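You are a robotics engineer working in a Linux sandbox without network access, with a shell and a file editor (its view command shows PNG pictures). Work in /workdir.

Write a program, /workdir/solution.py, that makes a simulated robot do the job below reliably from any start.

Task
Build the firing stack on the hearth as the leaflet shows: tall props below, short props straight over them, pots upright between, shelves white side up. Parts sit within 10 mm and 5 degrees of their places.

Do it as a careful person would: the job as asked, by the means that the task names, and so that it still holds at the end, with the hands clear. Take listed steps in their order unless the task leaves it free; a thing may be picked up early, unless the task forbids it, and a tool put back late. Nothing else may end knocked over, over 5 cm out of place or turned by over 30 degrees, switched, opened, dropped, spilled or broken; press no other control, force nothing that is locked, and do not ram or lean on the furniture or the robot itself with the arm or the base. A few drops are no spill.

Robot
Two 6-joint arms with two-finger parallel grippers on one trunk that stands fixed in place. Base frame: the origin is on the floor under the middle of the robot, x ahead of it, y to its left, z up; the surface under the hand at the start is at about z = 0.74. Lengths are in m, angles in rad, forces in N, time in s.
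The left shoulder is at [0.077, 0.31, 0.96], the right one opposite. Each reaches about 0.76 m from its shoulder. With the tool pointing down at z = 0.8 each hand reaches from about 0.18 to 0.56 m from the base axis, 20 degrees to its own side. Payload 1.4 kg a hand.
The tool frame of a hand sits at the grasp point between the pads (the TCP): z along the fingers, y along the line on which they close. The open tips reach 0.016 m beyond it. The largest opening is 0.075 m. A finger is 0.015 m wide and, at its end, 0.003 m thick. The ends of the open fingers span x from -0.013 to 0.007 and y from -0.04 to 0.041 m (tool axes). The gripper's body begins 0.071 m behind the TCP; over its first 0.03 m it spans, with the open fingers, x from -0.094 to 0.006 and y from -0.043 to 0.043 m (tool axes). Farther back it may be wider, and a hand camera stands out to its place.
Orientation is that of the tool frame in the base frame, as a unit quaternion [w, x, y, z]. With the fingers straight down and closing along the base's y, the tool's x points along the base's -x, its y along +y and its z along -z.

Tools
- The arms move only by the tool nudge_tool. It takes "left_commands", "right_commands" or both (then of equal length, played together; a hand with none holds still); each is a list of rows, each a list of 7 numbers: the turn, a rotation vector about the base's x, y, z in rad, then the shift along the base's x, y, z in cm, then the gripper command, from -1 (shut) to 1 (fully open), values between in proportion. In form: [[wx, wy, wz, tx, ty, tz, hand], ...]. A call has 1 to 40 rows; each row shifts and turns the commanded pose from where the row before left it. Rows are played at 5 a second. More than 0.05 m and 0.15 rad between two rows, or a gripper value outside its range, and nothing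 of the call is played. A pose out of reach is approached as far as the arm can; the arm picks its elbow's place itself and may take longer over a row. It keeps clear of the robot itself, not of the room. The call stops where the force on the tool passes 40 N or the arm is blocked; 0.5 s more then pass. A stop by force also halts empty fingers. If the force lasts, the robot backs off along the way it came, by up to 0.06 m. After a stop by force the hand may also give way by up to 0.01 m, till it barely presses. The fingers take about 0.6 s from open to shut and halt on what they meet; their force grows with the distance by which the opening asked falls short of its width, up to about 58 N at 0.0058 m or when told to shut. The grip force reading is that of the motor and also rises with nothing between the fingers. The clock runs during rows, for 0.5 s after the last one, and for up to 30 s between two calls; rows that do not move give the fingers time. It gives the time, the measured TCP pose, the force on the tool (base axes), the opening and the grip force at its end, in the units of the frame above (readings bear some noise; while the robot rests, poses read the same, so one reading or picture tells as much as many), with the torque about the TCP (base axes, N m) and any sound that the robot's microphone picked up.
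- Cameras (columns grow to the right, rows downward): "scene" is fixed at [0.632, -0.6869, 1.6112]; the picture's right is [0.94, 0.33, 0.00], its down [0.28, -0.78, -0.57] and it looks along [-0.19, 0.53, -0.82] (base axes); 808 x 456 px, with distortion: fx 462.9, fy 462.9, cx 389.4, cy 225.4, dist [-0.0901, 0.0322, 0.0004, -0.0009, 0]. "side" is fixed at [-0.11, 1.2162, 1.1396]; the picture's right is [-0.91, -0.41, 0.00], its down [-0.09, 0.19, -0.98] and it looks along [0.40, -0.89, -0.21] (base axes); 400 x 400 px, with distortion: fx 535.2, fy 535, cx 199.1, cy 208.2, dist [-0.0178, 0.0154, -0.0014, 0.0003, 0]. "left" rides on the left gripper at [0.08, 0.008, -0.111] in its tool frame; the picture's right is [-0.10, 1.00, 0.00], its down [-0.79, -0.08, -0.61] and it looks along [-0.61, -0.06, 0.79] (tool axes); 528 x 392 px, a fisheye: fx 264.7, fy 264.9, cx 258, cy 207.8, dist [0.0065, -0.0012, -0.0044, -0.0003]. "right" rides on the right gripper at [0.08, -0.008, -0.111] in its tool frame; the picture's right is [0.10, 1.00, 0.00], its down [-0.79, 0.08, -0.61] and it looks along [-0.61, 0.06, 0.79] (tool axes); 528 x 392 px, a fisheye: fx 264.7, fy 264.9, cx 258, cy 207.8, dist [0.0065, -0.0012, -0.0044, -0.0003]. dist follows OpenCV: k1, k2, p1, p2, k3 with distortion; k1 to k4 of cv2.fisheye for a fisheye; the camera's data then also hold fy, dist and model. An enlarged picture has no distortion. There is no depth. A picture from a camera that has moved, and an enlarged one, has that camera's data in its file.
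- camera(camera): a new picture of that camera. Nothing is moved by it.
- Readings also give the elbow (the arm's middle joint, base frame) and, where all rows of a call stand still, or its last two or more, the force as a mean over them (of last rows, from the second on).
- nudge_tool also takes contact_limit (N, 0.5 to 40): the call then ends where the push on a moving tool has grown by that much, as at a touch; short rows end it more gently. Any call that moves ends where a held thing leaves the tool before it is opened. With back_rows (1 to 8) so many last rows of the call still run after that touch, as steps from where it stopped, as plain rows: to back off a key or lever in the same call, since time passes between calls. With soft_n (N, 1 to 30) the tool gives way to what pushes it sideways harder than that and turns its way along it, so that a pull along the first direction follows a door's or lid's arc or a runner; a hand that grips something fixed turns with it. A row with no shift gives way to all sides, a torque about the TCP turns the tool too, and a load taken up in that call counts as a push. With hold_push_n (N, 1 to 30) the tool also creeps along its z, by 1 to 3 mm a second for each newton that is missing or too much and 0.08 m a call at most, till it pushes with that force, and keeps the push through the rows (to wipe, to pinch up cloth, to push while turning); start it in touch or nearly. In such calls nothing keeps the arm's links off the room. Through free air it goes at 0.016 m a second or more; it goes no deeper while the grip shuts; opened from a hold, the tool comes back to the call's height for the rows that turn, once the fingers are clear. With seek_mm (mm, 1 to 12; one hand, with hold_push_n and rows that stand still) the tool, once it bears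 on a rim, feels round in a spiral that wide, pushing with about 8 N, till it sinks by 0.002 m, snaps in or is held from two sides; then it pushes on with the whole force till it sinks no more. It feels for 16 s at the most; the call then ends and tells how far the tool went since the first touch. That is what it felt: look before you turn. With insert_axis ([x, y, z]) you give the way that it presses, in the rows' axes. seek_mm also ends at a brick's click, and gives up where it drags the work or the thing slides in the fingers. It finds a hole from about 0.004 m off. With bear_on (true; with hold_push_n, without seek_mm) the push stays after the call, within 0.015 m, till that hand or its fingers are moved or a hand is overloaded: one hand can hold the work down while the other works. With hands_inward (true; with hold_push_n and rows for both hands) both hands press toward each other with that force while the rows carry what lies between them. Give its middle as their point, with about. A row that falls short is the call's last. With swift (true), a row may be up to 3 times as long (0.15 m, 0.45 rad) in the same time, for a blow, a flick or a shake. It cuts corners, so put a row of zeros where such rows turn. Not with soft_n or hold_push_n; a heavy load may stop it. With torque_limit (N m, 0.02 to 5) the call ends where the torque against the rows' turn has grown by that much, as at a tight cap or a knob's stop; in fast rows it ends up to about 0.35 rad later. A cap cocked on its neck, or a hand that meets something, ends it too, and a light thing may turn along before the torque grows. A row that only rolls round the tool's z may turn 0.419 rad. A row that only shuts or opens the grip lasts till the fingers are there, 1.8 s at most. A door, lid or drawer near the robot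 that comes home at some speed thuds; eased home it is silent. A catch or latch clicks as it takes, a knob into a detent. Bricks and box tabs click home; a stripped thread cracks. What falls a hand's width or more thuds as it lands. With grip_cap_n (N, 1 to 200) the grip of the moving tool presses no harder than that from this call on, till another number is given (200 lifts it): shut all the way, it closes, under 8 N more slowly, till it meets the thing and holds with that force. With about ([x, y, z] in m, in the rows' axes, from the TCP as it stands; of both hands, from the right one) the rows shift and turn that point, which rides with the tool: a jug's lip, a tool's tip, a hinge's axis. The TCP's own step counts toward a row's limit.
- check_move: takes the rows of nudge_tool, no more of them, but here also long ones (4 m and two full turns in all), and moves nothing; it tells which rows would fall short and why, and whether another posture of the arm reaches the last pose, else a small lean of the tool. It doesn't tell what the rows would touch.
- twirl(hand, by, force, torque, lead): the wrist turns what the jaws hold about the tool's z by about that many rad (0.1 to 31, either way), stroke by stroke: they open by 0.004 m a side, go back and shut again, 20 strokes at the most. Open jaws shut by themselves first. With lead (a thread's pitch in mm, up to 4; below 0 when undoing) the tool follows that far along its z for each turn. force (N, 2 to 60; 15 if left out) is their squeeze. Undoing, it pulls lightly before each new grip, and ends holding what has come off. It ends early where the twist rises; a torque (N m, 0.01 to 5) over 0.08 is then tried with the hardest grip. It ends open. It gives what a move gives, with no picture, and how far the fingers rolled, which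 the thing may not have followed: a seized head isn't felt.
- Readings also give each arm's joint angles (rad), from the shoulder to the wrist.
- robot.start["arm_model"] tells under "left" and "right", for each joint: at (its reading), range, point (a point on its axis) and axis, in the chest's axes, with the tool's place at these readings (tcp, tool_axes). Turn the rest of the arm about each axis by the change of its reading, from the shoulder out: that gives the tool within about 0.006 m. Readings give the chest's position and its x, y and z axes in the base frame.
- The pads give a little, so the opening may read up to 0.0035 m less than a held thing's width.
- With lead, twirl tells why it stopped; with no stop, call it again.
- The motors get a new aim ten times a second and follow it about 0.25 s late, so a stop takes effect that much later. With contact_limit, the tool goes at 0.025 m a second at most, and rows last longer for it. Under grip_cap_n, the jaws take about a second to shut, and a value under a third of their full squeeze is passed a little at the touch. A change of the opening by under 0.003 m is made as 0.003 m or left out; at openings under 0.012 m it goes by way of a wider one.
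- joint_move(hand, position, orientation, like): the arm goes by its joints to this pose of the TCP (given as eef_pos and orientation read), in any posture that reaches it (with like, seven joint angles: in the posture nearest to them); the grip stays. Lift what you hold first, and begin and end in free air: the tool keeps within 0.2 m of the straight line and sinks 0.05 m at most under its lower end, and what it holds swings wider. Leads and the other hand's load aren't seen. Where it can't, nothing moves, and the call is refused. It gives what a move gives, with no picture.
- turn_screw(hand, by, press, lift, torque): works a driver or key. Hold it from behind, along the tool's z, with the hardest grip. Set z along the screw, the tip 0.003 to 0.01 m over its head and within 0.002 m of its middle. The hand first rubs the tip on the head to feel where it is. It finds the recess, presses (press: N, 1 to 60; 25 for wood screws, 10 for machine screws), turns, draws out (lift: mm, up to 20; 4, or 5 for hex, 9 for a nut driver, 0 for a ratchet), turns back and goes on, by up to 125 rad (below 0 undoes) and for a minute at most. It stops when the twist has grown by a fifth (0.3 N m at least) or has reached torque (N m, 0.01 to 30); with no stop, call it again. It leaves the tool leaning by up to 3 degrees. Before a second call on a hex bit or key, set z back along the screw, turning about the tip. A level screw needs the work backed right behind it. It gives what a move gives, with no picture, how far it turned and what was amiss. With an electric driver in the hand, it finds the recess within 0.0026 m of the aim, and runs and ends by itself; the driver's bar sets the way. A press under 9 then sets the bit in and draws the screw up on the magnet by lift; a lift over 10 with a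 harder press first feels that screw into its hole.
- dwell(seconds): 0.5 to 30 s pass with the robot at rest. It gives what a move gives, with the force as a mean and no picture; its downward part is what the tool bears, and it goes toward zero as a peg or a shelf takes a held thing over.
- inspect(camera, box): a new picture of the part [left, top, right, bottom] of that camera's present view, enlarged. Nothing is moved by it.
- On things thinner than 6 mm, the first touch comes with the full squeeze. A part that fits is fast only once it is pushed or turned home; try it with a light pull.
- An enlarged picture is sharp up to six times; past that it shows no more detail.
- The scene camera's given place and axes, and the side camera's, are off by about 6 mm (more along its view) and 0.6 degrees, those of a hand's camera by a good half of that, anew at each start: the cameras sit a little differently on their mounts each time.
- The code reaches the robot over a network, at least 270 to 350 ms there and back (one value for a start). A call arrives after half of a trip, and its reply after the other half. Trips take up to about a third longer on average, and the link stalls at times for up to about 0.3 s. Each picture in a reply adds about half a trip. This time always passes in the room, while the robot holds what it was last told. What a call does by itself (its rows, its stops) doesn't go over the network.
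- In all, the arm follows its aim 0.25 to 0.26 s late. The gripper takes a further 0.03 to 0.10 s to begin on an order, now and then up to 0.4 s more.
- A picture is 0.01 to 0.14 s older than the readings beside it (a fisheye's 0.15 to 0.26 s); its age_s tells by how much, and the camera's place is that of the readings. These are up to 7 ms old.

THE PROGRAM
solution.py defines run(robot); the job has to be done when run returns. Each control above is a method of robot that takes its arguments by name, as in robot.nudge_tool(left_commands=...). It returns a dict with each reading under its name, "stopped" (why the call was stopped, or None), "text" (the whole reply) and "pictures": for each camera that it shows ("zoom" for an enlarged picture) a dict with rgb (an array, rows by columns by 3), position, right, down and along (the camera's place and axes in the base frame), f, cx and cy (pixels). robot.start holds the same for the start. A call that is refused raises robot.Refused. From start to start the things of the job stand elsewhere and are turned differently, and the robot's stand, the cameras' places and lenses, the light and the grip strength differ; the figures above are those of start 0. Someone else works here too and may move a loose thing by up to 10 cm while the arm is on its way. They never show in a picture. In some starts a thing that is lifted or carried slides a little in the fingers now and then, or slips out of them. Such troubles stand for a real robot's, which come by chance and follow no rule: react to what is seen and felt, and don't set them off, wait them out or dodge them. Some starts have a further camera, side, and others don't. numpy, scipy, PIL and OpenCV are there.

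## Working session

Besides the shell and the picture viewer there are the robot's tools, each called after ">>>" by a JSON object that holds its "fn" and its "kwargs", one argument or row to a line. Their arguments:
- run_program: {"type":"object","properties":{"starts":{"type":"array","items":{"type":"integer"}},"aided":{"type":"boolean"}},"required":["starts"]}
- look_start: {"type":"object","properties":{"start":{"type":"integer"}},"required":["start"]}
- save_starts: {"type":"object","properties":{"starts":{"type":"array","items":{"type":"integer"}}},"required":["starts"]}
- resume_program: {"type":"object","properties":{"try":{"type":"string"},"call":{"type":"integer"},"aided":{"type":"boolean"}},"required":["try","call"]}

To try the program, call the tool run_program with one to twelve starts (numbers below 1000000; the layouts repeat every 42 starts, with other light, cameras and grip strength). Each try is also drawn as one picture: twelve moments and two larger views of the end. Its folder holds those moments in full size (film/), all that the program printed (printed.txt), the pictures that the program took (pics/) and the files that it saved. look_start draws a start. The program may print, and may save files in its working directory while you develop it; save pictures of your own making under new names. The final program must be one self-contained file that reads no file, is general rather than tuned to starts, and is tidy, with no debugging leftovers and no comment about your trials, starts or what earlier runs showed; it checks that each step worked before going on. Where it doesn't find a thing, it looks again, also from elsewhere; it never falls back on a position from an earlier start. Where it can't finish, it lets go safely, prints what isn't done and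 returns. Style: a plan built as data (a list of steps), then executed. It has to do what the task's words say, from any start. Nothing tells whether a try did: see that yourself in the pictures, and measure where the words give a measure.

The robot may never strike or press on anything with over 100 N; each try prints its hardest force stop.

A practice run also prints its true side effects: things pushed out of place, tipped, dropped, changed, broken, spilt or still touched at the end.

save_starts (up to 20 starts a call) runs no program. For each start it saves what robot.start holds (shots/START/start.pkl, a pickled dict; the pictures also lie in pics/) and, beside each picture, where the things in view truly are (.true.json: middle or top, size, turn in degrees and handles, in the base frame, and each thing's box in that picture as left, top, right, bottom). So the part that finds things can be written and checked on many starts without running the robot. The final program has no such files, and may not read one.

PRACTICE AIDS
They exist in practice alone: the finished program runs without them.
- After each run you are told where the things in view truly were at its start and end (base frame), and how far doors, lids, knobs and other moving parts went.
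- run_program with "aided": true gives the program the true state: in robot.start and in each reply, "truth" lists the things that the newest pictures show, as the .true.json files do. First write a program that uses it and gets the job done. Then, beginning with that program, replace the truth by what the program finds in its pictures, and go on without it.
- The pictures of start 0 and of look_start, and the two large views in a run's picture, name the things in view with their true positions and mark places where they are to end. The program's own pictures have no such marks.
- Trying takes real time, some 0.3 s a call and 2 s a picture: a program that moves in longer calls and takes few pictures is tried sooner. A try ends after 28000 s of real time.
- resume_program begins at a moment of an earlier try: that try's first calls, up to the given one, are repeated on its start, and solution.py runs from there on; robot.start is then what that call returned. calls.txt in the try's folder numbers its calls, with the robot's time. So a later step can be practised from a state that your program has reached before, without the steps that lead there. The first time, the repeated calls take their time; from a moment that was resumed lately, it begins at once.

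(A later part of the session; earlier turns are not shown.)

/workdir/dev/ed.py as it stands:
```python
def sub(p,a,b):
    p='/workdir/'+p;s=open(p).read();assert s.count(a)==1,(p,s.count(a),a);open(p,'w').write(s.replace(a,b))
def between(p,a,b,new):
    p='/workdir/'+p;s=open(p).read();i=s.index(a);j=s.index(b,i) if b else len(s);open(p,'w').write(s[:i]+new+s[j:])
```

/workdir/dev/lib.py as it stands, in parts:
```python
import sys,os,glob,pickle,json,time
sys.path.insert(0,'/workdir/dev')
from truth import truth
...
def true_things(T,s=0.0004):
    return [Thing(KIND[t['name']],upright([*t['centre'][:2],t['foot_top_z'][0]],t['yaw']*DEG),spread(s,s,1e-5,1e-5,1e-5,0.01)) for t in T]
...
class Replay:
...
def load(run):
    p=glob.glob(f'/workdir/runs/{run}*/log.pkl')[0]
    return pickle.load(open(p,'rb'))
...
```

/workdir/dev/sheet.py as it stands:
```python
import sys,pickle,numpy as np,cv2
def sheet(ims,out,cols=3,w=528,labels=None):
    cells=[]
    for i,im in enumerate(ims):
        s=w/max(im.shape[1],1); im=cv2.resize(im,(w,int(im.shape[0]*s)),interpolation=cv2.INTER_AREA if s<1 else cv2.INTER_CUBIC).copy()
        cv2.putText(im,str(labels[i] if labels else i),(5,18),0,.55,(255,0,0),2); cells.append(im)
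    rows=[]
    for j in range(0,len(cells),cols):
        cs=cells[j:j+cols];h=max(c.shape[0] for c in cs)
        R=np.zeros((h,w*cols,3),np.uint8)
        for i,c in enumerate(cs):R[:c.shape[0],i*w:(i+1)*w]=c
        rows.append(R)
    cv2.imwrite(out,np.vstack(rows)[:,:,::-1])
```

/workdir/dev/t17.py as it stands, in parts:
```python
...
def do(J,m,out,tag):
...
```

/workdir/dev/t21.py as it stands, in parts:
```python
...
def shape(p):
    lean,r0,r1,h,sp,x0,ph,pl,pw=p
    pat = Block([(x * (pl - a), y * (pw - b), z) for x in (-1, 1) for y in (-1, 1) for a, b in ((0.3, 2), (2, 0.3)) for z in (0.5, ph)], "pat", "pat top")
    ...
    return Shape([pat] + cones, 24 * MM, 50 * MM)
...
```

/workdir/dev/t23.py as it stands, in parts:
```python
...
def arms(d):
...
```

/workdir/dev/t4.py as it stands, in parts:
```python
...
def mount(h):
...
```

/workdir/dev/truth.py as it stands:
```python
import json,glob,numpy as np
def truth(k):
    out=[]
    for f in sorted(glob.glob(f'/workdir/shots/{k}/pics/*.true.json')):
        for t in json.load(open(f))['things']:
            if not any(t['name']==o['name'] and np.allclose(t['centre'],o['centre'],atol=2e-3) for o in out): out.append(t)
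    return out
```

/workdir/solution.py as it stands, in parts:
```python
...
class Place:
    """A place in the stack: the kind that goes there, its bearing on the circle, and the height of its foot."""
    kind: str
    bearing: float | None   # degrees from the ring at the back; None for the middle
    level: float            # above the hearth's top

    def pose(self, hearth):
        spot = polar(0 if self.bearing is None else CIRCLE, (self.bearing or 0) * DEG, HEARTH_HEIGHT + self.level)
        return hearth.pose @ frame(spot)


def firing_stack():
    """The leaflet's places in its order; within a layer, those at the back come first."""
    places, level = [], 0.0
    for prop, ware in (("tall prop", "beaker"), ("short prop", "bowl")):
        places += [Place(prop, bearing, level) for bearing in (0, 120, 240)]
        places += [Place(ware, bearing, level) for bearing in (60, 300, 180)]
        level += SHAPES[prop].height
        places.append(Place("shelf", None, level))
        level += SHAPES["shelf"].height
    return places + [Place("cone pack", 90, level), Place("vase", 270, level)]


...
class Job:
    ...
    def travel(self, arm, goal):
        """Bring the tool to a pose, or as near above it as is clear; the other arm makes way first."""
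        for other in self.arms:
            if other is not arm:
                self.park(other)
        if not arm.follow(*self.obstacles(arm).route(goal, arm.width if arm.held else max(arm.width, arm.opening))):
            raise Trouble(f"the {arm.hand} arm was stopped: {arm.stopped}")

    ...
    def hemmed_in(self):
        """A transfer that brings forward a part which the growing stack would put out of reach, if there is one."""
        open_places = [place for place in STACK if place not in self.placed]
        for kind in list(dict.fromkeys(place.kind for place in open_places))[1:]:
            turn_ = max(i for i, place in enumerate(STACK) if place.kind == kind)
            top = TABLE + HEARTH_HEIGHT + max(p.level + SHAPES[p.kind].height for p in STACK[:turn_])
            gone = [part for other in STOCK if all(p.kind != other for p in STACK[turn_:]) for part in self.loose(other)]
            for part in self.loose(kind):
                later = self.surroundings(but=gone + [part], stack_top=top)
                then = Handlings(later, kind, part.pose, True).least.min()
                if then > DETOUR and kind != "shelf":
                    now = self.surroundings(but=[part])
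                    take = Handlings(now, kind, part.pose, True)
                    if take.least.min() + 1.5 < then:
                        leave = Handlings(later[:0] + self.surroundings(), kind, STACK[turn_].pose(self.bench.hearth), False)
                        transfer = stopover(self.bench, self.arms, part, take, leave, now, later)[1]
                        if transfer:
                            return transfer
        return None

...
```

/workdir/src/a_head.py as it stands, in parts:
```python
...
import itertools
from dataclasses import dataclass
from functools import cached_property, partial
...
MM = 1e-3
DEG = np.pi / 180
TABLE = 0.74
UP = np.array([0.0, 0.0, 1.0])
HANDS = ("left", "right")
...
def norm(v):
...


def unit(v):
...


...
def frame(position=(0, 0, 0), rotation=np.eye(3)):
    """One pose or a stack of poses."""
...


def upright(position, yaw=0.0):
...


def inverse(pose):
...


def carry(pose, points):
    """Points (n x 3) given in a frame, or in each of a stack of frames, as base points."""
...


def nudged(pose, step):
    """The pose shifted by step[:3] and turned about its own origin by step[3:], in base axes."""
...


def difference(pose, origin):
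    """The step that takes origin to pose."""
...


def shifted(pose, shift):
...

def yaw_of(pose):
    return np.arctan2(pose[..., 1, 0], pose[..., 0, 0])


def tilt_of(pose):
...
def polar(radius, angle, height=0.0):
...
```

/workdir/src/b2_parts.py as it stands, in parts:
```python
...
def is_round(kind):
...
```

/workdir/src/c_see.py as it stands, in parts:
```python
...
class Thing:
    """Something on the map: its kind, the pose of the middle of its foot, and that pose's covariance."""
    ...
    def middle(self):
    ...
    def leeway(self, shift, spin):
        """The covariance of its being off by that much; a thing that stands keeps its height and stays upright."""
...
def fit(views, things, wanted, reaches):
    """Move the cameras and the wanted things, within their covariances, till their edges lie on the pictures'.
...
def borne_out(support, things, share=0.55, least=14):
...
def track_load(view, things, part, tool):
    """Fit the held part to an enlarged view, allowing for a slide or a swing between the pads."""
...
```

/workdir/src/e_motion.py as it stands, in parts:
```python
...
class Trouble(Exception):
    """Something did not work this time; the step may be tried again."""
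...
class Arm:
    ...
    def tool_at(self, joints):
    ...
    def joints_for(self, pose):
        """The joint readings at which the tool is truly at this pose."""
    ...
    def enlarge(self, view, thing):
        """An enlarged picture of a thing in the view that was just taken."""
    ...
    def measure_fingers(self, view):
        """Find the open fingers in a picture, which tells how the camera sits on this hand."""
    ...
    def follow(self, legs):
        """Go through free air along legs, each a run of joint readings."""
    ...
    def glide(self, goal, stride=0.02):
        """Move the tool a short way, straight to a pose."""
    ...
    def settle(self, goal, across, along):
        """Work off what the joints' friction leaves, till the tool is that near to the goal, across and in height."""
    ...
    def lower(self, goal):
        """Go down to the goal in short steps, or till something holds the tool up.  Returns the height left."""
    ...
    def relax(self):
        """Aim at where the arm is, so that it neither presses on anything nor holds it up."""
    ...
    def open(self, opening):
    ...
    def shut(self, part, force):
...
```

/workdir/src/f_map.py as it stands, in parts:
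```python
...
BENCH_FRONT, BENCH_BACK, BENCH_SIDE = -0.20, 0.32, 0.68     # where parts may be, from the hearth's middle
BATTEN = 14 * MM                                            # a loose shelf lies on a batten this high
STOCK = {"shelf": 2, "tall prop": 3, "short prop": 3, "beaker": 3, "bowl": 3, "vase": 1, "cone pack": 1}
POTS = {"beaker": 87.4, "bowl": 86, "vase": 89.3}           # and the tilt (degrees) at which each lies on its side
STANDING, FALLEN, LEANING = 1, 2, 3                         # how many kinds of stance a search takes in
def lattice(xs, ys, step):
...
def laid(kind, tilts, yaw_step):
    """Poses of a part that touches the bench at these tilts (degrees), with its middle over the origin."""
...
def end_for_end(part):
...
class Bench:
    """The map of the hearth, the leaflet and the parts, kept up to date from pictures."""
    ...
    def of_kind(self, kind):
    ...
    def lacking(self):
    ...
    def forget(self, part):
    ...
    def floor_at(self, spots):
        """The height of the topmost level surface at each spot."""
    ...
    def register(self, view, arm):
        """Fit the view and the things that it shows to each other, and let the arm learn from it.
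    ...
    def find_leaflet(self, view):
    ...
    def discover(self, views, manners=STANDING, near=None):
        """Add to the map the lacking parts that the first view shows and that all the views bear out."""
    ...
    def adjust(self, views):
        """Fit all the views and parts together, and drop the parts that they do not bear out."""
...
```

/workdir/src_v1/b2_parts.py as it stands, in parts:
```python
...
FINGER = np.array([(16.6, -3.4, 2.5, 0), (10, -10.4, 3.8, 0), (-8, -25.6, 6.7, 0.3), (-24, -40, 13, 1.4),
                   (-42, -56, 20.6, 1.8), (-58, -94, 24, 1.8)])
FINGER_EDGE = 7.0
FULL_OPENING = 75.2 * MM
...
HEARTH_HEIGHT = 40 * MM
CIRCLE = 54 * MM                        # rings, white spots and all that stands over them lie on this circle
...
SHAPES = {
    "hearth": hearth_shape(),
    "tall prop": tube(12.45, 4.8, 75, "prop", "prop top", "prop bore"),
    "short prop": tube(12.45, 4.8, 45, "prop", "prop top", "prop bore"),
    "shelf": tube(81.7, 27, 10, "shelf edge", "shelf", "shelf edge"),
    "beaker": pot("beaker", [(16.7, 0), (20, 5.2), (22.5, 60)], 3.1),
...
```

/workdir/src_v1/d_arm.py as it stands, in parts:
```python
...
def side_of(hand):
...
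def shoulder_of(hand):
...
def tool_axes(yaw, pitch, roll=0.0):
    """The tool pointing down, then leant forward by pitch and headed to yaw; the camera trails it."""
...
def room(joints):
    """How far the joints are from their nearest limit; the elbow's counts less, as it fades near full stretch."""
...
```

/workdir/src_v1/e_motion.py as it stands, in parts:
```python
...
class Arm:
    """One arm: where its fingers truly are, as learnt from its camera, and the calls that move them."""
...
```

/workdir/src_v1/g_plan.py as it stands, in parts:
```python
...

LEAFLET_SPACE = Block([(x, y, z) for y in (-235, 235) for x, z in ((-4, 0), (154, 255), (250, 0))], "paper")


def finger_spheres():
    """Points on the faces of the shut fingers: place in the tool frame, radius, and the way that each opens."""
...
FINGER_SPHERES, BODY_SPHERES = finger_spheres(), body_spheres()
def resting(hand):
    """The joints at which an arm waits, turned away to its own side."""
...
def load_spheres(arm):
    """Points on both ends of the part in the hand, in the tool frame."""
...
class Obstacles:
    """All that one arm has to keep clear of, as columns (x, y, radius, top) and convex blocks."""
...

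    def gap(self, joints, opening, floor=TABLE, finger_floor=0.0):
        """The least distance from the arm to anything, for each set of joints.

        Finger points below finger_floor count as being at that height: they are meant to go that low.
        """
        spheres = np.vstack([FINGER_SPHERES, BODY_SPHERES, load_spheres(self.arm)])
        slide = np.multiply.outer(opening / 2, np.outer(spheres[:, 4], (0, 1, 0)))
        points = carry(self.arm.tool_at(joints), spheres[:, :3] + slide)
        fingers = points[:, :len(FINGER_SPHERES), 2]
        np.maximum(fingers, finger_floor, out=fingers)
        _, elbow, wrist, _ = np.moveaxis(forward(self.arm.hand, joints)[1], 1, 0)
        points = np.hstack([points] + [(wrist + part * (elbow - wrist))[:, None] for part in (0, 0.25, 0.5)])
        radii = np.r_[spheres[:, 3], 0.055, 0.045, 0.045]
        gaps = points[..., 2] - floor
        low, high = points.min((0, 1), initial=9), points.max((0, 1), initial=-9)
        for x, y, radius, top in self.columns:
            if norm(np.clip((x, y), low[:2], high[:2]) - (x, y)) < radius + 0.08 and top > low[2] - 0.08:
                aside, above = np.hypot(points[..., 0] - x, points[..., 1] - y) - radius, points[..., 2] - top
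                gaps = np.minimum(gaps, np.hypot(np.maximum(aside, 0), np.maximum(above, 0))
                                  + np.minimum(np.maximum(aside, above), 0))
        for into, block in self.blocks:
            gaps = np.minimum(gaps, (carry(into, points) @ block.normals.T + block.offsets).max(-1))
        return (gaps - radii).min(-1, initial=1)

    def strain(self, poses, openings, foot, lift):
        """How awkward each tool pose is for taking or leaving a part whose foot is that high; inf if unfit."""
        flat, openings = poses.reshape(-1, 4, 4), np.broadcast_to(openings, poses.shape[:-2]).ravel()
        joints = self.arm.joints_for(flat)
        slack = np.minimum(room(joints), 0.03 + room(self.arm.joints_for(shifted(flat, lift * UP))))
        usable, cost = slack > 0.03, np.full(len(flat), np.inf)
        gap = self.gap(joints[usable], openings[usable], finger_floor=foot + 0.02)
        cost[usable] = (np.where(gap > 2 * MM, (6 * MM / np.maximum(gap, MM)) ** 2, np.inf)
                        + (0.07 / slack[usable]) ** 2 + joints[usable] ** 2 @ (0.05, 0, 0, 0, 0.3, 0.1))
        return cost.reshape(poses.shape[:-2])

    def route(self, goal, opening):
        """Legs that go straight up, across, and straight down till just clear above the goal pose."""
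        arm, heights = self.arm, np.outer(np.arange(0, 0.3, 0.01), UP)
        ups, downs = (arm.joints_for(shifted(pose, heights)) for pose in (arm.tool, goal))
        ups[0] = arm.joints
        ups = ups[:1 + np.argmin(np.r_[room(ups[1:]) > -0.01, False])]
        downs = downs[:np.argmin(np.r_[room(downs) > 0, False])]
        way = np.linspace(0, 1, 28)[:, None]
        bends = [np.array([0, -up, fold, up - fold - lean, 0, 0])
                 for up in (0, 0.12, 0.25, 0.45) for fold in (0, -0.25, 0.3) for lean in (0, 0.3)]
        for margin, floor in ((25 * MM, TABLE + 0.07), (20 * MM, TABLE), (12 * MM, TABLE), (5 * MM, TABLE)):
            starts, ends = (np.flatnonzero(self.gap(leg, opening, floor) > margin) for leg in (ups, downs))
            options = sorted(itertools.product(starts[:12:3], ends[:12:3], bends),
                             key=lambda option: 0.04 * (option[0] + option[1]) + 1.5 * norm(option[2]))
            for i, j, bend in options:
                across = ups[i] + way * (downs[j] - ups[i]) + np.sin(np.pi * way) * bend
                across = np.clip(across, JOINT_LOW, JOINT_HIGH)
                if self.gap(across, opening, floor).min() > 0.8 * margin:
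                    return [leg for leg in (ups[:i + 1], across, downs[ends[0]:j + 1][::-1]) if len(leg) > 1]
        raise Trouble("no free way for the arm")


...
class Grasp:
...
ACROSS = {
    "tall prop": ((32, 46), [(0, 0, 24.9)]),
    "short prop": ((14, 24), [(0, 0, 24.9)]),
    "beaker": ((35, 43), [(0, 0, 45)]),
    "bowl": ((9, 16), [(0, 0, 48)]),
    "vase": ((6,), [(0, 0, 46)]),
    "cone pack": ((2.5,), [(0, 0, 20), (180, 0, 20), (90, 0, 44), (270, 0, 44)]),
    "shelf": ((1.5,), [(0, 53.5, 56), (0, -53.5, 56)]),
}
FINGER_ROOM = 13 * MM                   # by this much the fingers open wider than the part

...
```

```bash
cd /workdir; python3 - <<'E'
import sys;sys.path.insert(0,'/workdir/dev')
from ed import *
g='src/g_plan.py'
sub(g,'''"hand")


LEAFLET_SPACE''','''"hand")
LEAFLET_SPACE''')
between(g,'    def gap(self','        _, elbow, wrist','''    def gap(self, joints, opening, floor=TABLE, foot=None):
        """The least distance from the arm and its load to anything, for each set of joints.

        Where foot gives the height on which a part rests, the load is left out and the fingers may go that low.
        """
        spheres = np.vstack([FINGER_SPHERES, BODY_SPHERES] + ([] if foot else [load_spheres(self.arm)]))
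        slide = np.multiply.outer(opening / 2, np.outer(spheres[:, 4], (0, 1, 0)))
        points, under_fingers = carry(self.arm.tool_at(joints), spheres[:, :3] + slide), np.inf
        if foot:
            heights = points[:, :len(FINGER_SPHERES), 2]
            under_fingers = 4.5 * MM + 2 * (heights.min(1) - foot)
            np.maximum(heights, foot + 0.02, out=heights)
''')
sub(g,'return (gaps - radii).min(-1, initial=1)','return np.minimum((gaps - radii).min(-1, initial=1), under_fingers)')
sub(g,'''        usable, cost = slack > 0.03, np.full(len(flat), np.inf)
        gap = self.gap(joints[usable], openings[usable], finger_floor=foot + 0.02)
''','''        usable, cost = (slack > 0.03) & (np.abs(flat[:, 2, 1]) < 0.27), np.full(len(flat), np.inf)
        gap = self.gap(joints[usable], openings[usable], foot=foot)
''')
sub(g,'''                    return [leg for leg in (ups[:i + 1], across, downs[ends[0]:j + 1][::-1]) if len(leg) > 1]
''','''                    return ups[:i + 1], across, downs[ends[0]:j + 1][::-1]
''')
between(g,'FINGER_ROOM = ',None,'''# For each kind (mm): the heights over its foot at which the finger tips may take it when it has fallen over.
WAISTS = {"tall prop": (37, 55), "short prop": (22, 33), "beaker": (36, 48), "bowl": (22,), "vase": (26,),
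          "cone pack": (10,)}
PAD_MIDDLE, PAD_END = np.array([-3, 0, 4]) * MM, np.array([1, 0, 11]) * MM
FINGER_ROOM = 13 * MM                   # by this much the fingers open wider than the part
DETOUR = 3.0                            # the cost of setting a part down on the way


def grasps_for(kind):
    """Ways to hold an upright part.  A shelf is held across its ring, with one finger in the hole."""
    tips, ways = ACROSS[kind]
    corners = np.array([(FINGER_EDGE, 0, FINGER[0, 0]), (FINGER[0, 1], 0, FINGER[0, 0])]) * MM
    for tip, (yaw, offset, width), pitch in itertools.product(tips, ways, (0, 10, 20, 30, 36, 42, 47, 52, 57)):
        axes = tool_axes(yaw * DEG, pitch * DEG)
        position = np.array([0, offset * MM, 0]) - axes @ (PAD_END if tips[0] < 5 else PAD_MIDDLE)
        position[2] = tip * MM - (corners @ axes[2]).min()
        yield Grasp(frame(position, axes), width * MM, ((pitch - 15) / 35) ** 2 + 0.4 * tips.index(tip))


def turning_grasps_for(kind):
    """Ways to hold a part aslant, so that the wrist can turn it between standing, lying and upside down."""
    slants = (10, 22, 32, 38, 45, 52, 58, 70) + (125, 135, 145) * (kind in POTS)
    for waist, (yaw, _, width), slant, sign in itertools.product(WAISTS[kind], ACROSS[kind][1], slants, (1, -1)):
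        axes = tool_axes(yaw * DEG, sign * slant * DEG)
        yield Grasp(frame(waist * MM * UP - axes @ PAD_END, axes), width * MM, 0.0)


GRASPS = {kind: list(grasps_for(kind)) for kind in STOCK}
TURNING_GRASPS = {kind: list(turning_grasps_for(kind)) for kind in WAISTS}
FULL_CIRCLE = np.arange(0, 360, 10) * DEG
SKEWS = np.arange(-30, 31, 10) * DEG    # closing fingers square up a cone pack that they meet this much askew


def is_upset(part):
    """Whether a part has to be turned before it can be held in the usual way."""
    return tilt_of(part.pose) > 20 * DEG and part.kind != "shelf"


class Handlings:
    """The cost of each arm, grasp and turning of the part, for taking or leaving it at one pose."""

    def __init__(self, surroundings, kind, pose, taking, grasps=None, any_way_round=False):
        self.arms, self.grasps, self.pose = [each.arm for each in surroundings], grasps or GRASPS[kind], pose
        self.turns, extra, level = FULL_CIRCLE, 0, tilt_of(pose) < 20 * DEG
        widths = np.array([[grasp.width] for grasp in self.grasps])
        if not is_round(kind) and not (any_way_round and level):
            self.turns = SKEWS if taking and level else np.zeros(1)
            extra = (self.turns / np.where(widths < 0.03, 15 * DEG, 3 * DEG)) ** 2
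            widths = widths + 2 * SHAPES[kind].radius * np.abs(np.sin(self.turns))
        self.openings = np.minimum(widths + FINGER_ROOM, FULL_OPENING) + 0 * self.turns
        self.tools = pose @ upright((0, 0, 0), self.turns) @ np.array([[grasp.pose] for grasp in self.grasps])
        foot = carry(pose, SHAPES[kind].corners)[:, 2].min()
        lift = 0.04 if taking else np.clip(0.93 - foot, 0.04, 0.1)
        self.costs = np.array([each.strain(self.tools, self.openings, foot, lift) for each in surroundings])
        self.costs += extra + np.array([[grasp.cost / 2] for grasp in self.grasps])

    @property
    def least(self):
        """The cost of each arm and grasp at its best turning."""
        return self.costs.min(-1)

    def end(self, arm, grasp):
        """The part's pose, turned to suit that arm and grasp (both are indices)."""
        return self.pose @ upright((0, 0, 0), self.turns[self.costs[arm, grasp].argmin()])


class Transfer:
    """The best way for one arm to take a part and set it down; its cost is infinite if there is none."""

    def __init__(self, part, take, leave, cost_after=0.0):
        costs = take.least + leave.least
        a, g = np.unravel_index(costs.argmin(), costs.shape)
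        turning = take.costs[a, g].argmin()
        self.part, self.arm, self.grasp, self.cost = part, take.arms[a], take.grasps[g], costs.min() + cost_after
        self.hold = inverse(part.pose) @ take.tools[g, turning]     # the tool in the part's frame
        self.opening, self.end = take.openings[g, turning], leave.end(a, g)


def cheapest(transfers):
    return min((t for t in transfers if t and np.isfinite(t.cost)), key=lambda t: t.cost, default=None)


def roomy_spots(bench, part, count):
    """Shifts from the origin to spots on the bench with room for the part, the handiest first."""
    def reach(thing):
        return thing.shape.radius if thing.stands else thing.shape.bound

    spots = lattice((BENCH_FRONT + 0.05, 0.1), (-0.48, 0.48), 0.03) + bench.hearth.position * [1, 1, 0]
    taken = [(thing.middle, reach(thing)) for thing in bench.parts + [bench.hearth] if thing is not part]
    taken += [(batten, SHAPES["shelf"].radius) for batten in bench.battens]
    free = np.min([norm(spots[:, :2] - middle[:2]) - radius for middle, radius in taken], 0) - reach(part)
    merit = np.minimum(free, 0.07) - 0.1 * norm(spots[:, :2] - (0.38, 0)) - 0.05 * norm(spots - part.position)
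    merit[free < 0.02] = -np.inf
    chosen = []
    while len(chosen) < count and np.isfinite(merit.max()):
        chosen.append(spots[merit.argmax()])
        merit[norm(spots - chosen[-1]) < 0.06] = -np.inf
    return chosen


ON_BENCH = upright((0, 0, TABLE))


def stopover(bench, part, leave, now, later):
    """The best transfer to a free spot on the bench, from which the part can later go on to where it is left."""
    take, best = Handlings(now, part.kind, part.pose, True), None
    for tried, spot in enumerate(roomy_spots(bench, part, 14)):
        if best and best.cost < take.least.min() + leave.least.min() + 1 + 0.3 * tried:
            break
        down, up = (Handlings(around, part.kind, shifted(ON_BENCH, spot), taking, any_way_round=True)
                    for around, taking in ((now, False), (later, True)))
        onward = (up.costs + leave.least[..., None]).min((0, 1))
        down.costs += onward.min() if is_round(part.kind) else onward
        best = cheapest([best, Transfer(part, take, down)])
    return best


def lying_poses(kind, spots):
    return [shifted(pose, spot) for spot in spots for pose in laid(kind, [POTS.get(kind, 90)], 45)]


def righting(bench, part, around):
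    """The best transfer that stands a fallen part up, or else lays it down so that the next one can."""
    kind, grasps, spots = part.kind, TURNING_GRASPS[part.kind], roomy_spots(bench, part, 16)
    poses = [part.pose] + [end_for_end(part)] * kind.endswith("prop")
    takes = [Handlings(around, kind, pose, True, grasps) for pose in poses]
    if not spots or np.isinf(min(take.least.min() for take in takes)):
        return None
    ups = [Handlings(around, kind, shifted(ON_BENCH, spot), False, grasps, True) for spot in spots]
    best = cheapest(Transfer(part, take, up) for take in takes for up in ups)
    if best and best.cost < 4 * DETOUR:
        return best
    onward = np.min([up.least for up in ups], 0)
    downs = [Handlings(around, kind, pose, False, grasps) for pose in lying_poses(kind, spots[:6])]
    return cheapest([best] + [Transfer(part, take, down, (down.least + onward).min() + DETOUR)
                              for take in takes for down in downs])


def unloading(bench, arm):
    """A pose on the bench in which the part in the hand can be left: standing if that can be done, else lying."""
    kind, grasps = arm.held.kind, [Grasp(inverse(arm.in_hand), arm.width, 0.0)]
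    spots, around = roomy_spots(bench, arm.held, 16), [Obstacles(bench, arm)]
    for poses in ([shifted(ON_BENCH, spot) for spot in spots], lying_poses(kind, spots) * (kind != "shelf")):
        leaves = [Handlings(around, kind, pose, False, grasps, True) for pose in poses]
        best = min(leaves, key=lambda leave: leave.least.min(), default=None)
        if best and np.isfinite(best.least.min()):
            return best.end(0, 0)
    raise Trouble(f"no spot was found on which to leave the {kind}")
''')
E
cat > src/h_job.py <<'E'


# ----------------------------------------------------------------------------------------- the job

@dataclass(frozen=True)
class Place:
    """A place in the stack: the kind that goes there, its bearing on the circle, and the height of its foot."""
    kind: str
    bearing: float | None   # degrees from the ring at the back; None for the middle
    level: float            # above the hearth's top

    def pose(self, hearth):
        spot = polar(0 if self.bearing is None else CIRCLE, (self.bearing or 0) * DEG, HEARTH_HEIGHT + self.level)
        return hearth.pose @ frame(spot)

    def __str__(self):
        where = "in the middle" if self.bearing is None else f"at {self.bearing} degrees"
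        return f"a {self.kind} {where}, {self.level / MM:.0f} mm over the hearth"


def firing_stack():
    """The leaflet's places in its order; within a layer, those at the back come first."""
    places, level = [], 0.0
    for prop, ware in (("tall prop", "beaker"), ("short prop", "bowl")):
        places += [Place(prop, bearing, level) for bearing in (0, 120, 240)]
        places += [Place(ware, bearing, level) for bearing in (60, 300, 180)]
        level += SHAPES[prop].height
        places.append(Place("shelf", None, level))
        level += SHAPES["shelf"].height
    return places + [Place("cone pack", 90, level), Place("vase", 270, level)]


STACK = firing_stack()
IN_PLACE, SQUARE = 6.5 * MM, 4 * DEG    # the task's 10 mm and 5 degrees, less what the measuring may be off by
SQUEEZE = {"shelf": 45, "tall prop": 25, "short prop": 25, "cone pack": 15, "beaker": 12, "bowl": 12, "vase": 12}
# Points to look at on each arm's side, from the hearth's middle, with the heading from which to do so.
SURVEY = ((-0.02, 0.02, 0), (0.1, 0.1, 0.6), (-0.1, 0.2, -0.3), (0.12, 0.33, 0), (-0.05, 0.44, 0))


class Job:
    def __init__(self, robot):
        self.arms = [Arm(robot, hand) for hand in HANDS]
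        self.bench = Bench()
        self.last_arm = self.arms[0]
        self.dice = np.random.default_rng(0)        # so that no search looks from the same places twice

    # ---- the state of the stack

    def occupant(self, place):
        for part in self.bench.of_kind(place.kind):
            miss = difference(part.pose, place.pose(self.bench.hearth))
            if part.stands and norm(miss[:3]) < IN_PLACE and (is_round(part.kind) or abs(miss[5]) < SQUARE):
                return part
        return None

    def top_level(self):
        return max((place.level for place in STACK if self.occupant(place)), default=0.0)

    def is_filled(self, place):
        return place.level < self.top_level() or self.occupant(place) is not None

    def over_hearth(self, part):
        return norm(part.middle[:2] - self.bench.hearth.position[:2]) < self.bench.hearth.shape.radius

    def loose(self, kind=None):
        """The parts that are neither in their places nor built over."""
        placed, top = [self.occupant(place) for place in STACK], TABLE + HEARTH_HEIGHT + self.top_level()
        return [part for part in self.bench.parts if kind in (None, part.kind) and part not in placed
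                and not (self.over_hearth(part) and part.middle[2] < top)]

    # ---- getting about

    def surroundings(self, **options):
        return [Obstacles(self.bench, arm, **options) for arm in self.arms]

    def travel(self, arm, goal, opening=0.0):
        """Bring the tool to a pose, or as near above it as is clear; the other arm makes way first."""
        for other in self.arms:
            if other is not arm:
                self.park(other)
        self.last_arm = arm
        arm.follow(Obstacles(self.bench, arm).route(goal, arm.width if arm.held else max(arm.opening, opening)))

    def park(self, arm):
        rest = resting(arm.hand)
        if np.abs(arm.joints - rest).max() > 0.1:
            arm.follow(Obstacles(self.bench, arm).route(arm.tool_at(rest), arm.opening))

    # ---- looking

    def look(self, arm):
        """Take a picture where the arm is, and check the map against it."""
        view, missed = arm.view(), len(self.bench.missed)
        support = self.bench.register(view, arm)
        if len(self.bench.missed) > missed:
            raise Trouble(f"a {self.bench.missed[-1].kind} is not where it was")
        return view, support

    def confirm(self, arm, part):
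        if not borne_out(self.look(arm)[1], [part], 0.45):
            self.bench.forget(part)
            raise Trouble(f"the {part.kind} is not seen where it should be")

    def view_of(self, arm, point, heading=0.0, pitch=12 * DEG, distance=0.33):
        """Go and take a picture of a point from about that side, slant and distance."""
        bearing = np.arctan2(*(point - shoulder_of(arm.hand))[1::-1])
        choices = np.array(list(itertools.product(np.arange(-1.2, 1.21, 0.2), np.arange(0, 0.8, 0.12),
                                                  (0.25, 0.29, 0.33, 0.38, 0.46))))
        axes = tool_axes(bearing + choices[:, 0], choices[:, 1])
        sight_lines = choices[:, 2:] * (axes @ unit(np.array([-0.25, 0, 1])))
        poses = frame(point - sight_lines - axes @ arm.mount[:3, 3], axes)
        joints = arm.joints_for(poses)
        cost = np.square((choices - (heading, pitch, distance)) / (0.5, 0.3, 0.07)).sum(1)
        gaps = Obstacles(self.bench, arm).gap(joints, FULL_OPENING, TABLE + 0.09)
        cost[(room(joints) < 0.06) | (gaps < 0.035)] = np.inf
        if np.isinf(cost.min()):
            return None
        self.travel(arm, poses[cost.argmin()])
        return arm.view()

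    def views_round(self, arm, point, headings):
        """Pictures of the topmost surface at a point from several sides, fitted to the map."""
        views, point = [], np.r_[point[:2], self.bench.floor_at(point[None])]
        for heading in headings:
            view = self.view_of(arm, point, heading + self.dice.normal(0, 0.15), self.dice.uniform(0, 0.4), 0.27)
            if view:
                self.bench.register(view, arm)
                views.append(view)
        return views

    def search(self):
        """Look for the lacking parts, in any stance: first round where they were last, then all over the bench."""
        bench = self.bench
        points = [part.middle for part in bench.missed[:3]]
        tour = lattice((-0.09, 0.13), (-0.5, 0.5), 0.2) + bench.hearth.position
        for point in points + sorted(tour, key=lambda spot: norm(spot - points[0]) if points else spot[1]):
            if not bench.lacking():
                break
            arm = self.last_arm if abs(point[1]) < 0.08 else self.arms[int(point[1] < 0)]
            views = self.views_round(arm, point, (-0.9, 0, 0.9))
            for first in views if len(views) > 1 else ():
                bench.discover([first] + [view for view in views if view is not first], LEANING, point)
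        bench.missed = []

    # ---- choosing

    def handiest(self, place):
        """The loose part to use for this place, with regard to the other open places of its layer."""
        parts = self.loose(place.kind)
        places = [place] + [other for other in STACK if (other.kind, other.level) == (place.kind, place.level)
                            and other != place and not self.is_filled(other)][:len(parts) - 1]
        takes = [Handlings(self.surroundings(but=[part]), place.kind, part.pose, True).least for part in parts]
        leaves = [Handlings(self.surroundings(), place.kind, p.pose(self.bench.hearth), False).least for p in places]
        costs = np.array([[min((take + leave).min(), take.min() + leave.min() + DETOUR) for leave in leaves]
                          for take in takes])
        costs[:, 1:] = np.minimum(costs[:, 1:], 20)
        orders = itertools.permutations(range(len(parts)), len(places))
        return parts[min(orders, key=lambda order: costs[order, range(len(places))].sum())[0]]

    def setting_aside(self, part, later=None):
        """The best transfer of a part to a free spot on the bench, from which it can later go to its place."""
        now, transfer = self.surroundings(but=[part]), None
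        if not is_upset(part):
            place = min((place for place in STACK if place.kind == part.kind), key=self.is_filled)
            leave = Handlings(self.surroundings(but=self.loose()), part.kind, place.pose(self.bench.hearth), False)
            transfer = stopover(self.bench, part, leave, now, later or now)
        if not (transfer or part.stands or part.kind == "shelf"):
            transfer = righting(self.bench, part, now)
        return transfer

    def unblocking(self, part):
        """A transfer that takes away a neighbour which keeps the fingers from this part, if there is one."""
        grasps = (TURNING_GRASPS if is_upset(part) else GRASPS)[part.kind]
        nearest = sorted(self.loose(), key=lambda other: norm(other.middle - part.middle))
        for count in range(1, min(len(nearest), 5) + 1):
            take = Handlings(self.surroundings(but=nearest[:count]), part.kind, part.pose, True, grasps)
            if np.isfinite(take.least.min()):
                return self.setting_aside(nearest[count - 1]) if count > 1 else None
        return None

    def transfer_for(self, part, place):
        """The next transfer for a part: straight to this place if it belongs there, else by way of the bench."""
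        direct = None
        if part.kind == place.kind and not is_upset(part):
            around = self.surroundings(but=[part])
            take = Handlings(around, part.kind, part.pose, True)
            leave = Handlings(around, part.kind, place.pose(self.bench.hearth), False)
            direct = Transfer(part, take, leave)
            if direct.cost < take.least.min() + leave.least.min() + DETOUR:
                return direct
            direct.cost -= 1
        return cheapest([direct, self.setting_aside(part)]) or self.unblocking(part)

    def choose(self, place):
        """The transfer to make next for this place.  Parts that have fallen or stand on something come first."""
        strays = [part for part in self.loose() if not part.stands or part.position[2] > TABLE + BATTEN + 5 * MM]
        for part in sorted(strays, key=lambda stray: -stray.middle[2]):
            transfer = self.transfer_for(part, place)
            if transfer:
                return transfer
        if any(self.over_hearth(part) for part in strays):
            raise Trouble("a stray part could not be taken off the stack")
        if not self.loose(place.kind):
            self.search()
            raise Trouble(f"a {place.kind} was lacking")
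        part = self.handiest(place)
        transfer = self.transfer_for(part, place)
        if not transfer:
            self.bench.forget(part)
            raise Trouble(f"no way was found to grasp the {place.kind}")
        return transfer

    def hemmed_in(self):
        """A transfer that brings forward a part which the growing stack would put out of reach, if there is one."""
        for kind in list(dict.fromkeys(place.kind for place in STACK if not self.is_filled(place)))[1:]:
            index = max(i for i, place in enumerate(STACK) if place.kind == kind)
            top = TABLE + HEARTH_HEIGHT + max(place.level + SHAPES[place.kind].height for place in STACK[:index])
            gone = [part for part in self.loose() if all(place.kind != part.kind for place in STACK[index:])]
            for part in self.loose(kind) if kind != "shelf" else ():
                later = self.surroundings(but=gone + [part], stack_top=top)
                now, then = (Handlings(around, kind, part.pose, True).least.min()
                             for around in (self.surroundings(but=[part]), later))
                if then > max(DETOUR, now + 1.5) and (transfer := self.setting_aside(part, later)):
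                    return transfer
        return None

    # ---- taking and setting down

    def take(self, transfer):
        arm, part, hold = transfer.arm, transfer.part, transfer.hold
        self.travel(arm, part.pose @ hold, transfer.opening)
        arm.open(transfer.opening)
        part.cov = part.cov + part.leeway(1 * MM, 1 * DEG)
        self.confirm(arm, part)
        arm.settle(level_with(part.pose @ hold, arm.tool), 1.5 * MM, 0.02)
        arm.glide(shifted(part.pose @ hold, 3 * MM * UP), 0.012)
        self.look(arm)
        if norm(difference(part.pose @ hold, arm.tool)[:3]) > 14 * MM:
            arm.relax()
            self.bench.forget(part)
            raise Trouble(f"the fingers were held up on their way round the {part.kind}")
        arm.settle(part.pose @ hold, 1.5 * MM, 1 * MM)
        self.bench.things.remove(part)
        arm.in_hand = inverse(arm.tool) @ part.pose
        arm.shut(part, SQUEEZE[part.kind])
        if abs(arm.width + 2 * MM - transfer.grasp.width) > 5 * MM:
            width = arm.width
            self.bench.missed.append(part)
            arm.open(transfer.opening)
            raise Trouble(f"the fingers closed to {width / MM:.0f} mm on the {part.kind}")
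        # The pads centre the part and square it up; only its place along them and its swing stay as they were met.
        met = difference(inverse(part.pose @ hold) @ arm.tool, np.eye(4)) * (1, 0, 1, 0, 1, 0)
        arm.in_hand = inverse(transfer.grasp.pose @ nudged(np.eye(4), met))

    def check_load(self, arm):
        """Look at the part in the hand and at what lies below it.  Returns how far it has slid and swung."""
        view, _ = self.look(arm)
        before, tool = arm.held.pose, view.pose @ inverse(arm.mount)
        track_load(arm.enlarge(view, arm.held), self.bench.things, arm.held, tool)
        arm.in_hand = inverse(tool) @ arm.held.pose
        return difference(arm.held.pose, before)

    def put(self, arm, end):
        """Set the held part down in that pose, feeling for its support, and check that it stays there."""
        part, foot = arm.held, carry(end, arm.held.shape.corners)[:, 2].min()

        def tool_for(height, aside=0.0):
            tool = end @ inverse(arm.in_hand)
            return shifted(tool, height * UP + aside * np.cross(tool[:3, 1], UP))

        def watch_load():
            slide = self.check_load(arm)
            if norm(slide[:3]) > 5 * MM or norm(slide[3:]) > 5 * DEG:
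                if np.isinf(Obstacles(self.bench, arm).strain(tool_for(0), arm.width + 8 * MM, foot, 0.03)):
                    raise Trouble(f"the {part.kind} has slid too far in the fingers to be set down there")

        self.travel(arm, tool_for(0))
        watch_load()
        if arm.tool[2, 3] < tool_for(10 * MM)[2, 3]:
            arm.glide(level_with(arm.tool, tool_for(12 * MM)))
        arm.settle(level_with(tool_for(0), arm.tool), 2 * MM, 0.02)
        arm.glide(tool_for(12 * MM), 0.012)
        for aside in (0, 3 * MM, -3 * MM):
            watch_load()
            arm.settle(tool_for(8 * MM, aside), 1.2 * MM, 2.5 * MM)
            arm.lower(tool_for(-5 * MM if foot < TABLE + MM else 0, aside))
            arm.relax()
            height = arm.tool[2, 3] - tool_for(0)[2, 3]
            if height < (8 * MM if foot < TABLE + MM or aside < 0 else 3.5 * MM):
                break
            arm.glide(shifted(arm.tool, 9 * MM * UP))
        else:
            raise Trouble(f"something keeps the {part.kind} from going down")
        part.pose = level_with(frame((arm.tool @ arm.in_hand)[:3, 3], end[:3, :3]), end)
        part.cov = part.leeway(2 * MM, 3 * DEG)
        self.bench.things.append(part)
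        arm.open(arm.width + FINGER_ROOM)
        arm.glide(shifted(arm.tool, np.clip(0.93 - foot, 0.04, 0.06) * UP))
        self.confirm(arm, part)

    def move(self, transfer):
        self.take(transfer)
        self.put(transfer.arm, transfer.end)

    def recover(self):
        """After any trouble: empty the hands, and find again what is missing from the map."""
        for arm in self.arms:
            if arm.lost:
                self.bench.missed.insert(0, arm.lost)
                arm.lost = None
            if arm.held:
                self.put(arm, unloading(self.bench, arm))
        if self.bench.missed:
            self.search()

    def let_go(self):
        """Lower whatever is still held on to what lies below it, open the fingers and take the arms away."""
        for arm in self.arms:
            if arm.held:
                with suppress(Trouble):
                    lowest = carry(arm.tool @ arm.in_hand, arm.held.shape.corners)[:, 2].min()
                    arm.lower(shifted(arm.tool, (TABLE - lowest) * UP))
                    arm.relax()
                with suppress(Trouble):
                    arm.open(arm.width + FINGER_ROOM)
                    arm.glide(shifted(arm.tool, 0.08 * UP))
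        with suppress(Trouble):
            self.clear()

    # ---- the steps

    def find_hearth(self):
        bench = self.bench
        for x, arm in itertools.product((0.46, 0.55, 0.38), self.arms):
            side = side_of(arm.hand)
            heading = 0.4 * side + self.dice.normal(0, 0.1)
            view = None if bench.hearth else self.view_of(arm, np.array([x, 0.03 * side, TABLE]), heading, distance=0.38)
            if view:
                bench.find_hearth(view, arm)
                if bench.hearth:
                    bench.register(view, arm)

    def survey(self):
        """Find the leaflet and all the parts, and let both arms learn where they are."""
        bench, views = self.bench, []
        for arm, (x, y, heading) in itertools.product(self.arms, SURVEY):
            side = side_of(arm.hand)
            view = self.view_of(arm, bench.hearth.position + (x, side * y, 0), side * heading + self.dice.normal(0, 0.1))
            if view:
                arm.measure_fingers(view)
                if bench.register(view, arm):
                    views.insert(0, view)
                    if not bench.of_kind("leaflet"):
                        bench.find_leaflet(view)
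                    bench.discover(views)
        if not views:
            raise Trouble("no picture could be matched to the hearth")
        bench.adjust(views)
        for first in views:
            bench.discover([first] + [view for view in views if view is not first])
        bench.missed = []
        self.search()
        bench.battens = [shelf.position for shelf in bench.of_kind("shelf")]

    def make_room(self):
        for _ in range(4):
            transfer = self.hemmed_in()
            if not transfer:
                break
            self.move(transfer)

    def fill(self, place):
        if not self.is_filled(place):
            self.move(self.choose(place))

    def inspect(self):
        """Look over the stack from two sides; a part of its top layer that is not plainly seen is sought anew."""
        layer = [self.occupant(place) for place in STACK if place.level == self.top_level() and self.occupant(place)]
        views = self.views_round(self.last_arm, self.bench.hearth.position, (-0.7, 0.7))
        for part in layer:
            pose = part.pose
            if not any(borne_out(fit([view], self.bench.things, [part], [2])[0], [part], 0.45)
                       for view in views if part in self.bench.things):
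                self.bench.forget(part)
            part.pose = pose

    def clear(self):
        for arm in self.arms:
            self.park(arm)


@dataclass
class Step:
    name: str
    do: Callable
    holds: Callable = lambda: True      # whether what the step is to bring about is the case
    attempts: int = 0


MOST_ATTEMPTS = 12


def build_plan(job):
    plan = [Step("find the hearth", job.find_hearth, lambda: job.bench.hearth is not None),
            Step("find the parts", job.survey)]
    for kind, layer in itertools.groupby(STACK, key=lambda place: place.kind):
        plan.append(Step("look over the stack", job.inspect) if kind == "shelf" else None)
        plan.append(Step("bring forward what the stack would hem in", job.make_room))
        plan += [Step(f"set {place}", partial(job.fill, place), partial(job.is_filled, place)) for place in layer]
    plan += [Step("look over the stack", job.inspect), Step("take the hands clear", job.clear)]
    return [step for step in plan if step]


def execute(plan, job):
    """Work through the plan, going back to any step that no longer holds.  Returns the steps that are not done."""
    index = 0
    while index < len(plan) and plan[index].attempts < MOST_ATTEMPTS:
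        plan[index].attempts += 1
        try:
            job.recover()
            index = next((i for i in range(index) if not plan[i].holds()), index)
            plan[index].do()
            index += plan[index].holds()
        except Trouble as trouble:
            print(f"{plan[index].name}: {trouble}")
    return plan[index:]


def run(robot):
    job = Job(robot)
    left = execute(build_plan(job), job)
    if left:
        job.let_go()
        print("Not done:", *(step.name for step in left), sep="\n  ")
    else:
        print("The firing stack is built.")
E
python3 - <<'E'
import sys;sys.path.insert(0,'/workdir/dev')
from ed import *
sub('src/a_head.py','from dataclasses import','from contextlib import suppress\nfrom dataclasses import')
sub('src/a_head.py','def yaw_of','''def level_with(pose, other):
    return shifted(pose, (other[2, 3] - pose[2, 3]) * UP)


def yaw_of''')
E
cat dev/t17.py
```

```text
from lib import *
H=np.load('hearths.npy')
def setup(k):
    J=Job(Replay(k));B=J.bench;B.hearth=Thing('hearth',upright([H[k,1],H[k,2],TABLE]));B.things=[B.hearth]+true_things(truth(k))
    B.things.append(Thing('leaflet',pickle.load(open('leaflets.pkl','rb')).get(k,upright([H[k,1]+.25,H[k,2]+.05,TABLE]))))
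    for a in J.arms:a.joints=resting(a.hand)
    return J
def do(J,m,out,tag):
    a=m.arm;goal=m.part.pose@upright((0,0,0),m.turn)@m.grasp.pose
    for o in J.arms:
        if o is not a:o.joints=resting(o.hand)
    O=J.obstacles(a,but=[m.part]);g=[O.gap(a.joints_for(p)[None],m.opening,finger_floor=z+.02)[0]*1e3 for p,z in ((goal,m.part.position[2]),(m.end@m.grasp.pose,m.end[2,3]))]
    rr=''
    try:
        L=J.obstacles(a).route(goal,m.opening);a.joints=a.joints_for(goal);a.held=m.part;a.in_hand=inverse(m.grasp.pose);J.bench.things.remove(m.part)
        L=J.obstacles(a).route(m.end@m.grasp.pose,m.grasp.width)
    except Trouble as e: rr=' NOROUTE%d'%bool(a.held)
    if a.held: J.bench.things.append(m.part)
    a.held=None;a.joints=a.joints_for(m.end@m.grasp.pose);m.part.pose=m.end
    if tag or rr or min(g)<6: out.append(f"{tag}{m.part.kind}{a.hand[0].upper()} p{180-tilt_of(m.grasp.pose)/DEG:.0f} g{g[0]:.0f}/{g[1]:.0f}{rr}"+(f' skew{m.turn/DEG:.0f}' if m.part.kind=='cone pack' else ''))
if __name__=='__main__':
  for k in map(int,sys.argv[1:]):
    J=setup(k);out=[];t0=time.time();last=None
    for pl in STACK:
        if not J.loose(pl.kind): J.placed[pl]=None;continue
        try:
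            if pl.kind!=last:
                for _ in range(3):
                    m=J.hemmed_in()
                    if not m:break
                    do(J,m,out,'EARLY ')
            last=pl.kind
            for _ in range(3):
                m,direct=J.choose(pl);do(J,m,out,'' if direct else 'RELAY ')
                if direct:J.placed[pl]=m.part;break
            else: out.append('FAIL loop')
        except Trouble as e: out.append('FAIL '+str(e));J.placed[pl]=None
    print(k,'%.0fs'%(time.time()-t0),' | '.join(out),flush=True)
```

```bash
cd /workdir/dev; cat > t17.py <<'E'
from lib import *
H=np.load('hearths.npy')
def setup(k):
    J=Job(Replay(k));B=J.bench;B.hearth=Thing('hearth',upright([H[k,1],H[k,2],TABLE]));B.things=[B.hearth]+true_things(truth(k))
    B.things.append(Thing('leaflet',pickle.load(open('leaflets.pkl','rb')).get(k,upright([H[k,1]+.25,H[k,2]+.05,TABLE]))))
    B.battens=[s.position for s in B.of_kind('shelf')]
    for a in J.arms:a.joints=resting(a.hand)
    J.search=lambda:None
    return J
def do(J,m,out,tag):
    a=m.arm;goal=m.part.pose@m.hold;B=J.bench
    for o in J.arms:
        if o is not a:o.joints=resting(o.hand)
    O=Obstacles(B,a,but=[m.part]);g=[O.gap(a.joints_for(p)[None],m.opening,foot=carry(z,m.part.shape.corners)[:,2].min())[0]*1e3 for p,z in ((goal,m.part.pose),(m.end@m.grasp.pose,m.end))]
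    rr=''
    try:
        L=Obstacles(B,a).route(goal,m.opening);a.joints=a.joints_for(goal);a.held=m.part;a.in_hand=inverse(m.grasp.pose);B.things.remove(m.part)
        L=Obstacles(B,a).route(m.end@m.grasp.pose,m.grasp.width)
    except Trouble as e: rr=' NOROUTE%d'%bool(a.held)
    if a.held: B.things.append(m.part)
    a.held=None;a.joints=a.joints_for(m.end@m.grasp.pose);m.part.pose=m.end
    if not tag and m.end[2,3]<0.77: tag='RELAY '
    pit=lambda T:(180-tilt_of(T)/DEG)*np.sign(T[2,0]+1e-9)
    if tag or rr or min(g)<5: out.append(f"{tag}{m.part.kind}{a.hand[0].upper()} p{pit(goal):.0f}/{pit(m.end@m.grasp.pose):.0f} g{g[0]:.0f}/{g[1]:.0f} c{m.cost:.0f}{rr}")
if __name__=='__main__':
  for k in map(int,sys.argv[1:]):
    J=setup(k);out=[];t0=time.time();last=None
    for pl in STACK:
        if not J.loose(pl.kind): out.append('none '+pl.kind);continue
        try:
            if pl.kind!=last:
                for _ in range(3):
                    m=J.hemmed_in()
                    if not m:break
                    do(J,m,out,'EARLY ')
            last=pl.kind
            for _ in range(4):
                do(J,J.choose(pl),out,'')
                if J.is_filled(pl):break
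            else: out.append('FAIL loop')
        except Trouble as e: out.append('FAIL '+str(e))
    print(k,'%.0fs'%(time.time()-t0),' | '.join(out),flush=True)
E
(python3 t17.py $(seq 0 19) > /tmp/a.txt 2>&1 & python3 t17.py $(seq 20 39) > /tmp/b.txt 2>&1; wait); cat /tmp/a.txt /tmp/b.txt | cut -c1-330
```

```text
0 10s 
1 8s vaseR p-52/-52 g5/16 c4
2 10s 
3 11s EARLY cone packL p-20/-20 g4/8 c5
4 9s RELAY cone packL p-10/-10 g8/8 c3
5 9s 
6 7s 
7 7s 
8 10s 
9 7s 
10 7s RELAY beakerR p-20/-20 g35/35 c1 | vaseR p-52/-52 g5/16 c5
11 8s short propR p-42/-42 g3/20 c4
12 7s 
13 8s 
14 7s 
15 9s 
16 8s 
17 9s RELAY cone packL p-36/-36 g8/8 c3
18 9s 
19 10s EARLY bowlL p-36/-36 g11/20 c2
20 8s 
21 9s 
22 9s EARLY beakerR p-42/-42 g9/43 c3
23 11s 
24 10s 
25 9s 
26 9s 
27 10s 
28 11s 
29 11s EARLY bowlR p-36/-36 g7/14 c3
30 11s 
31 8s 
32 8s 
33 10s 
34 11s 
35 9s 
36 10s FAIL no way was found to grasp the cone pack
37 8s 
38 8s RELAY cone packL p-36/-36 g8/8 c3
39 10s 
```

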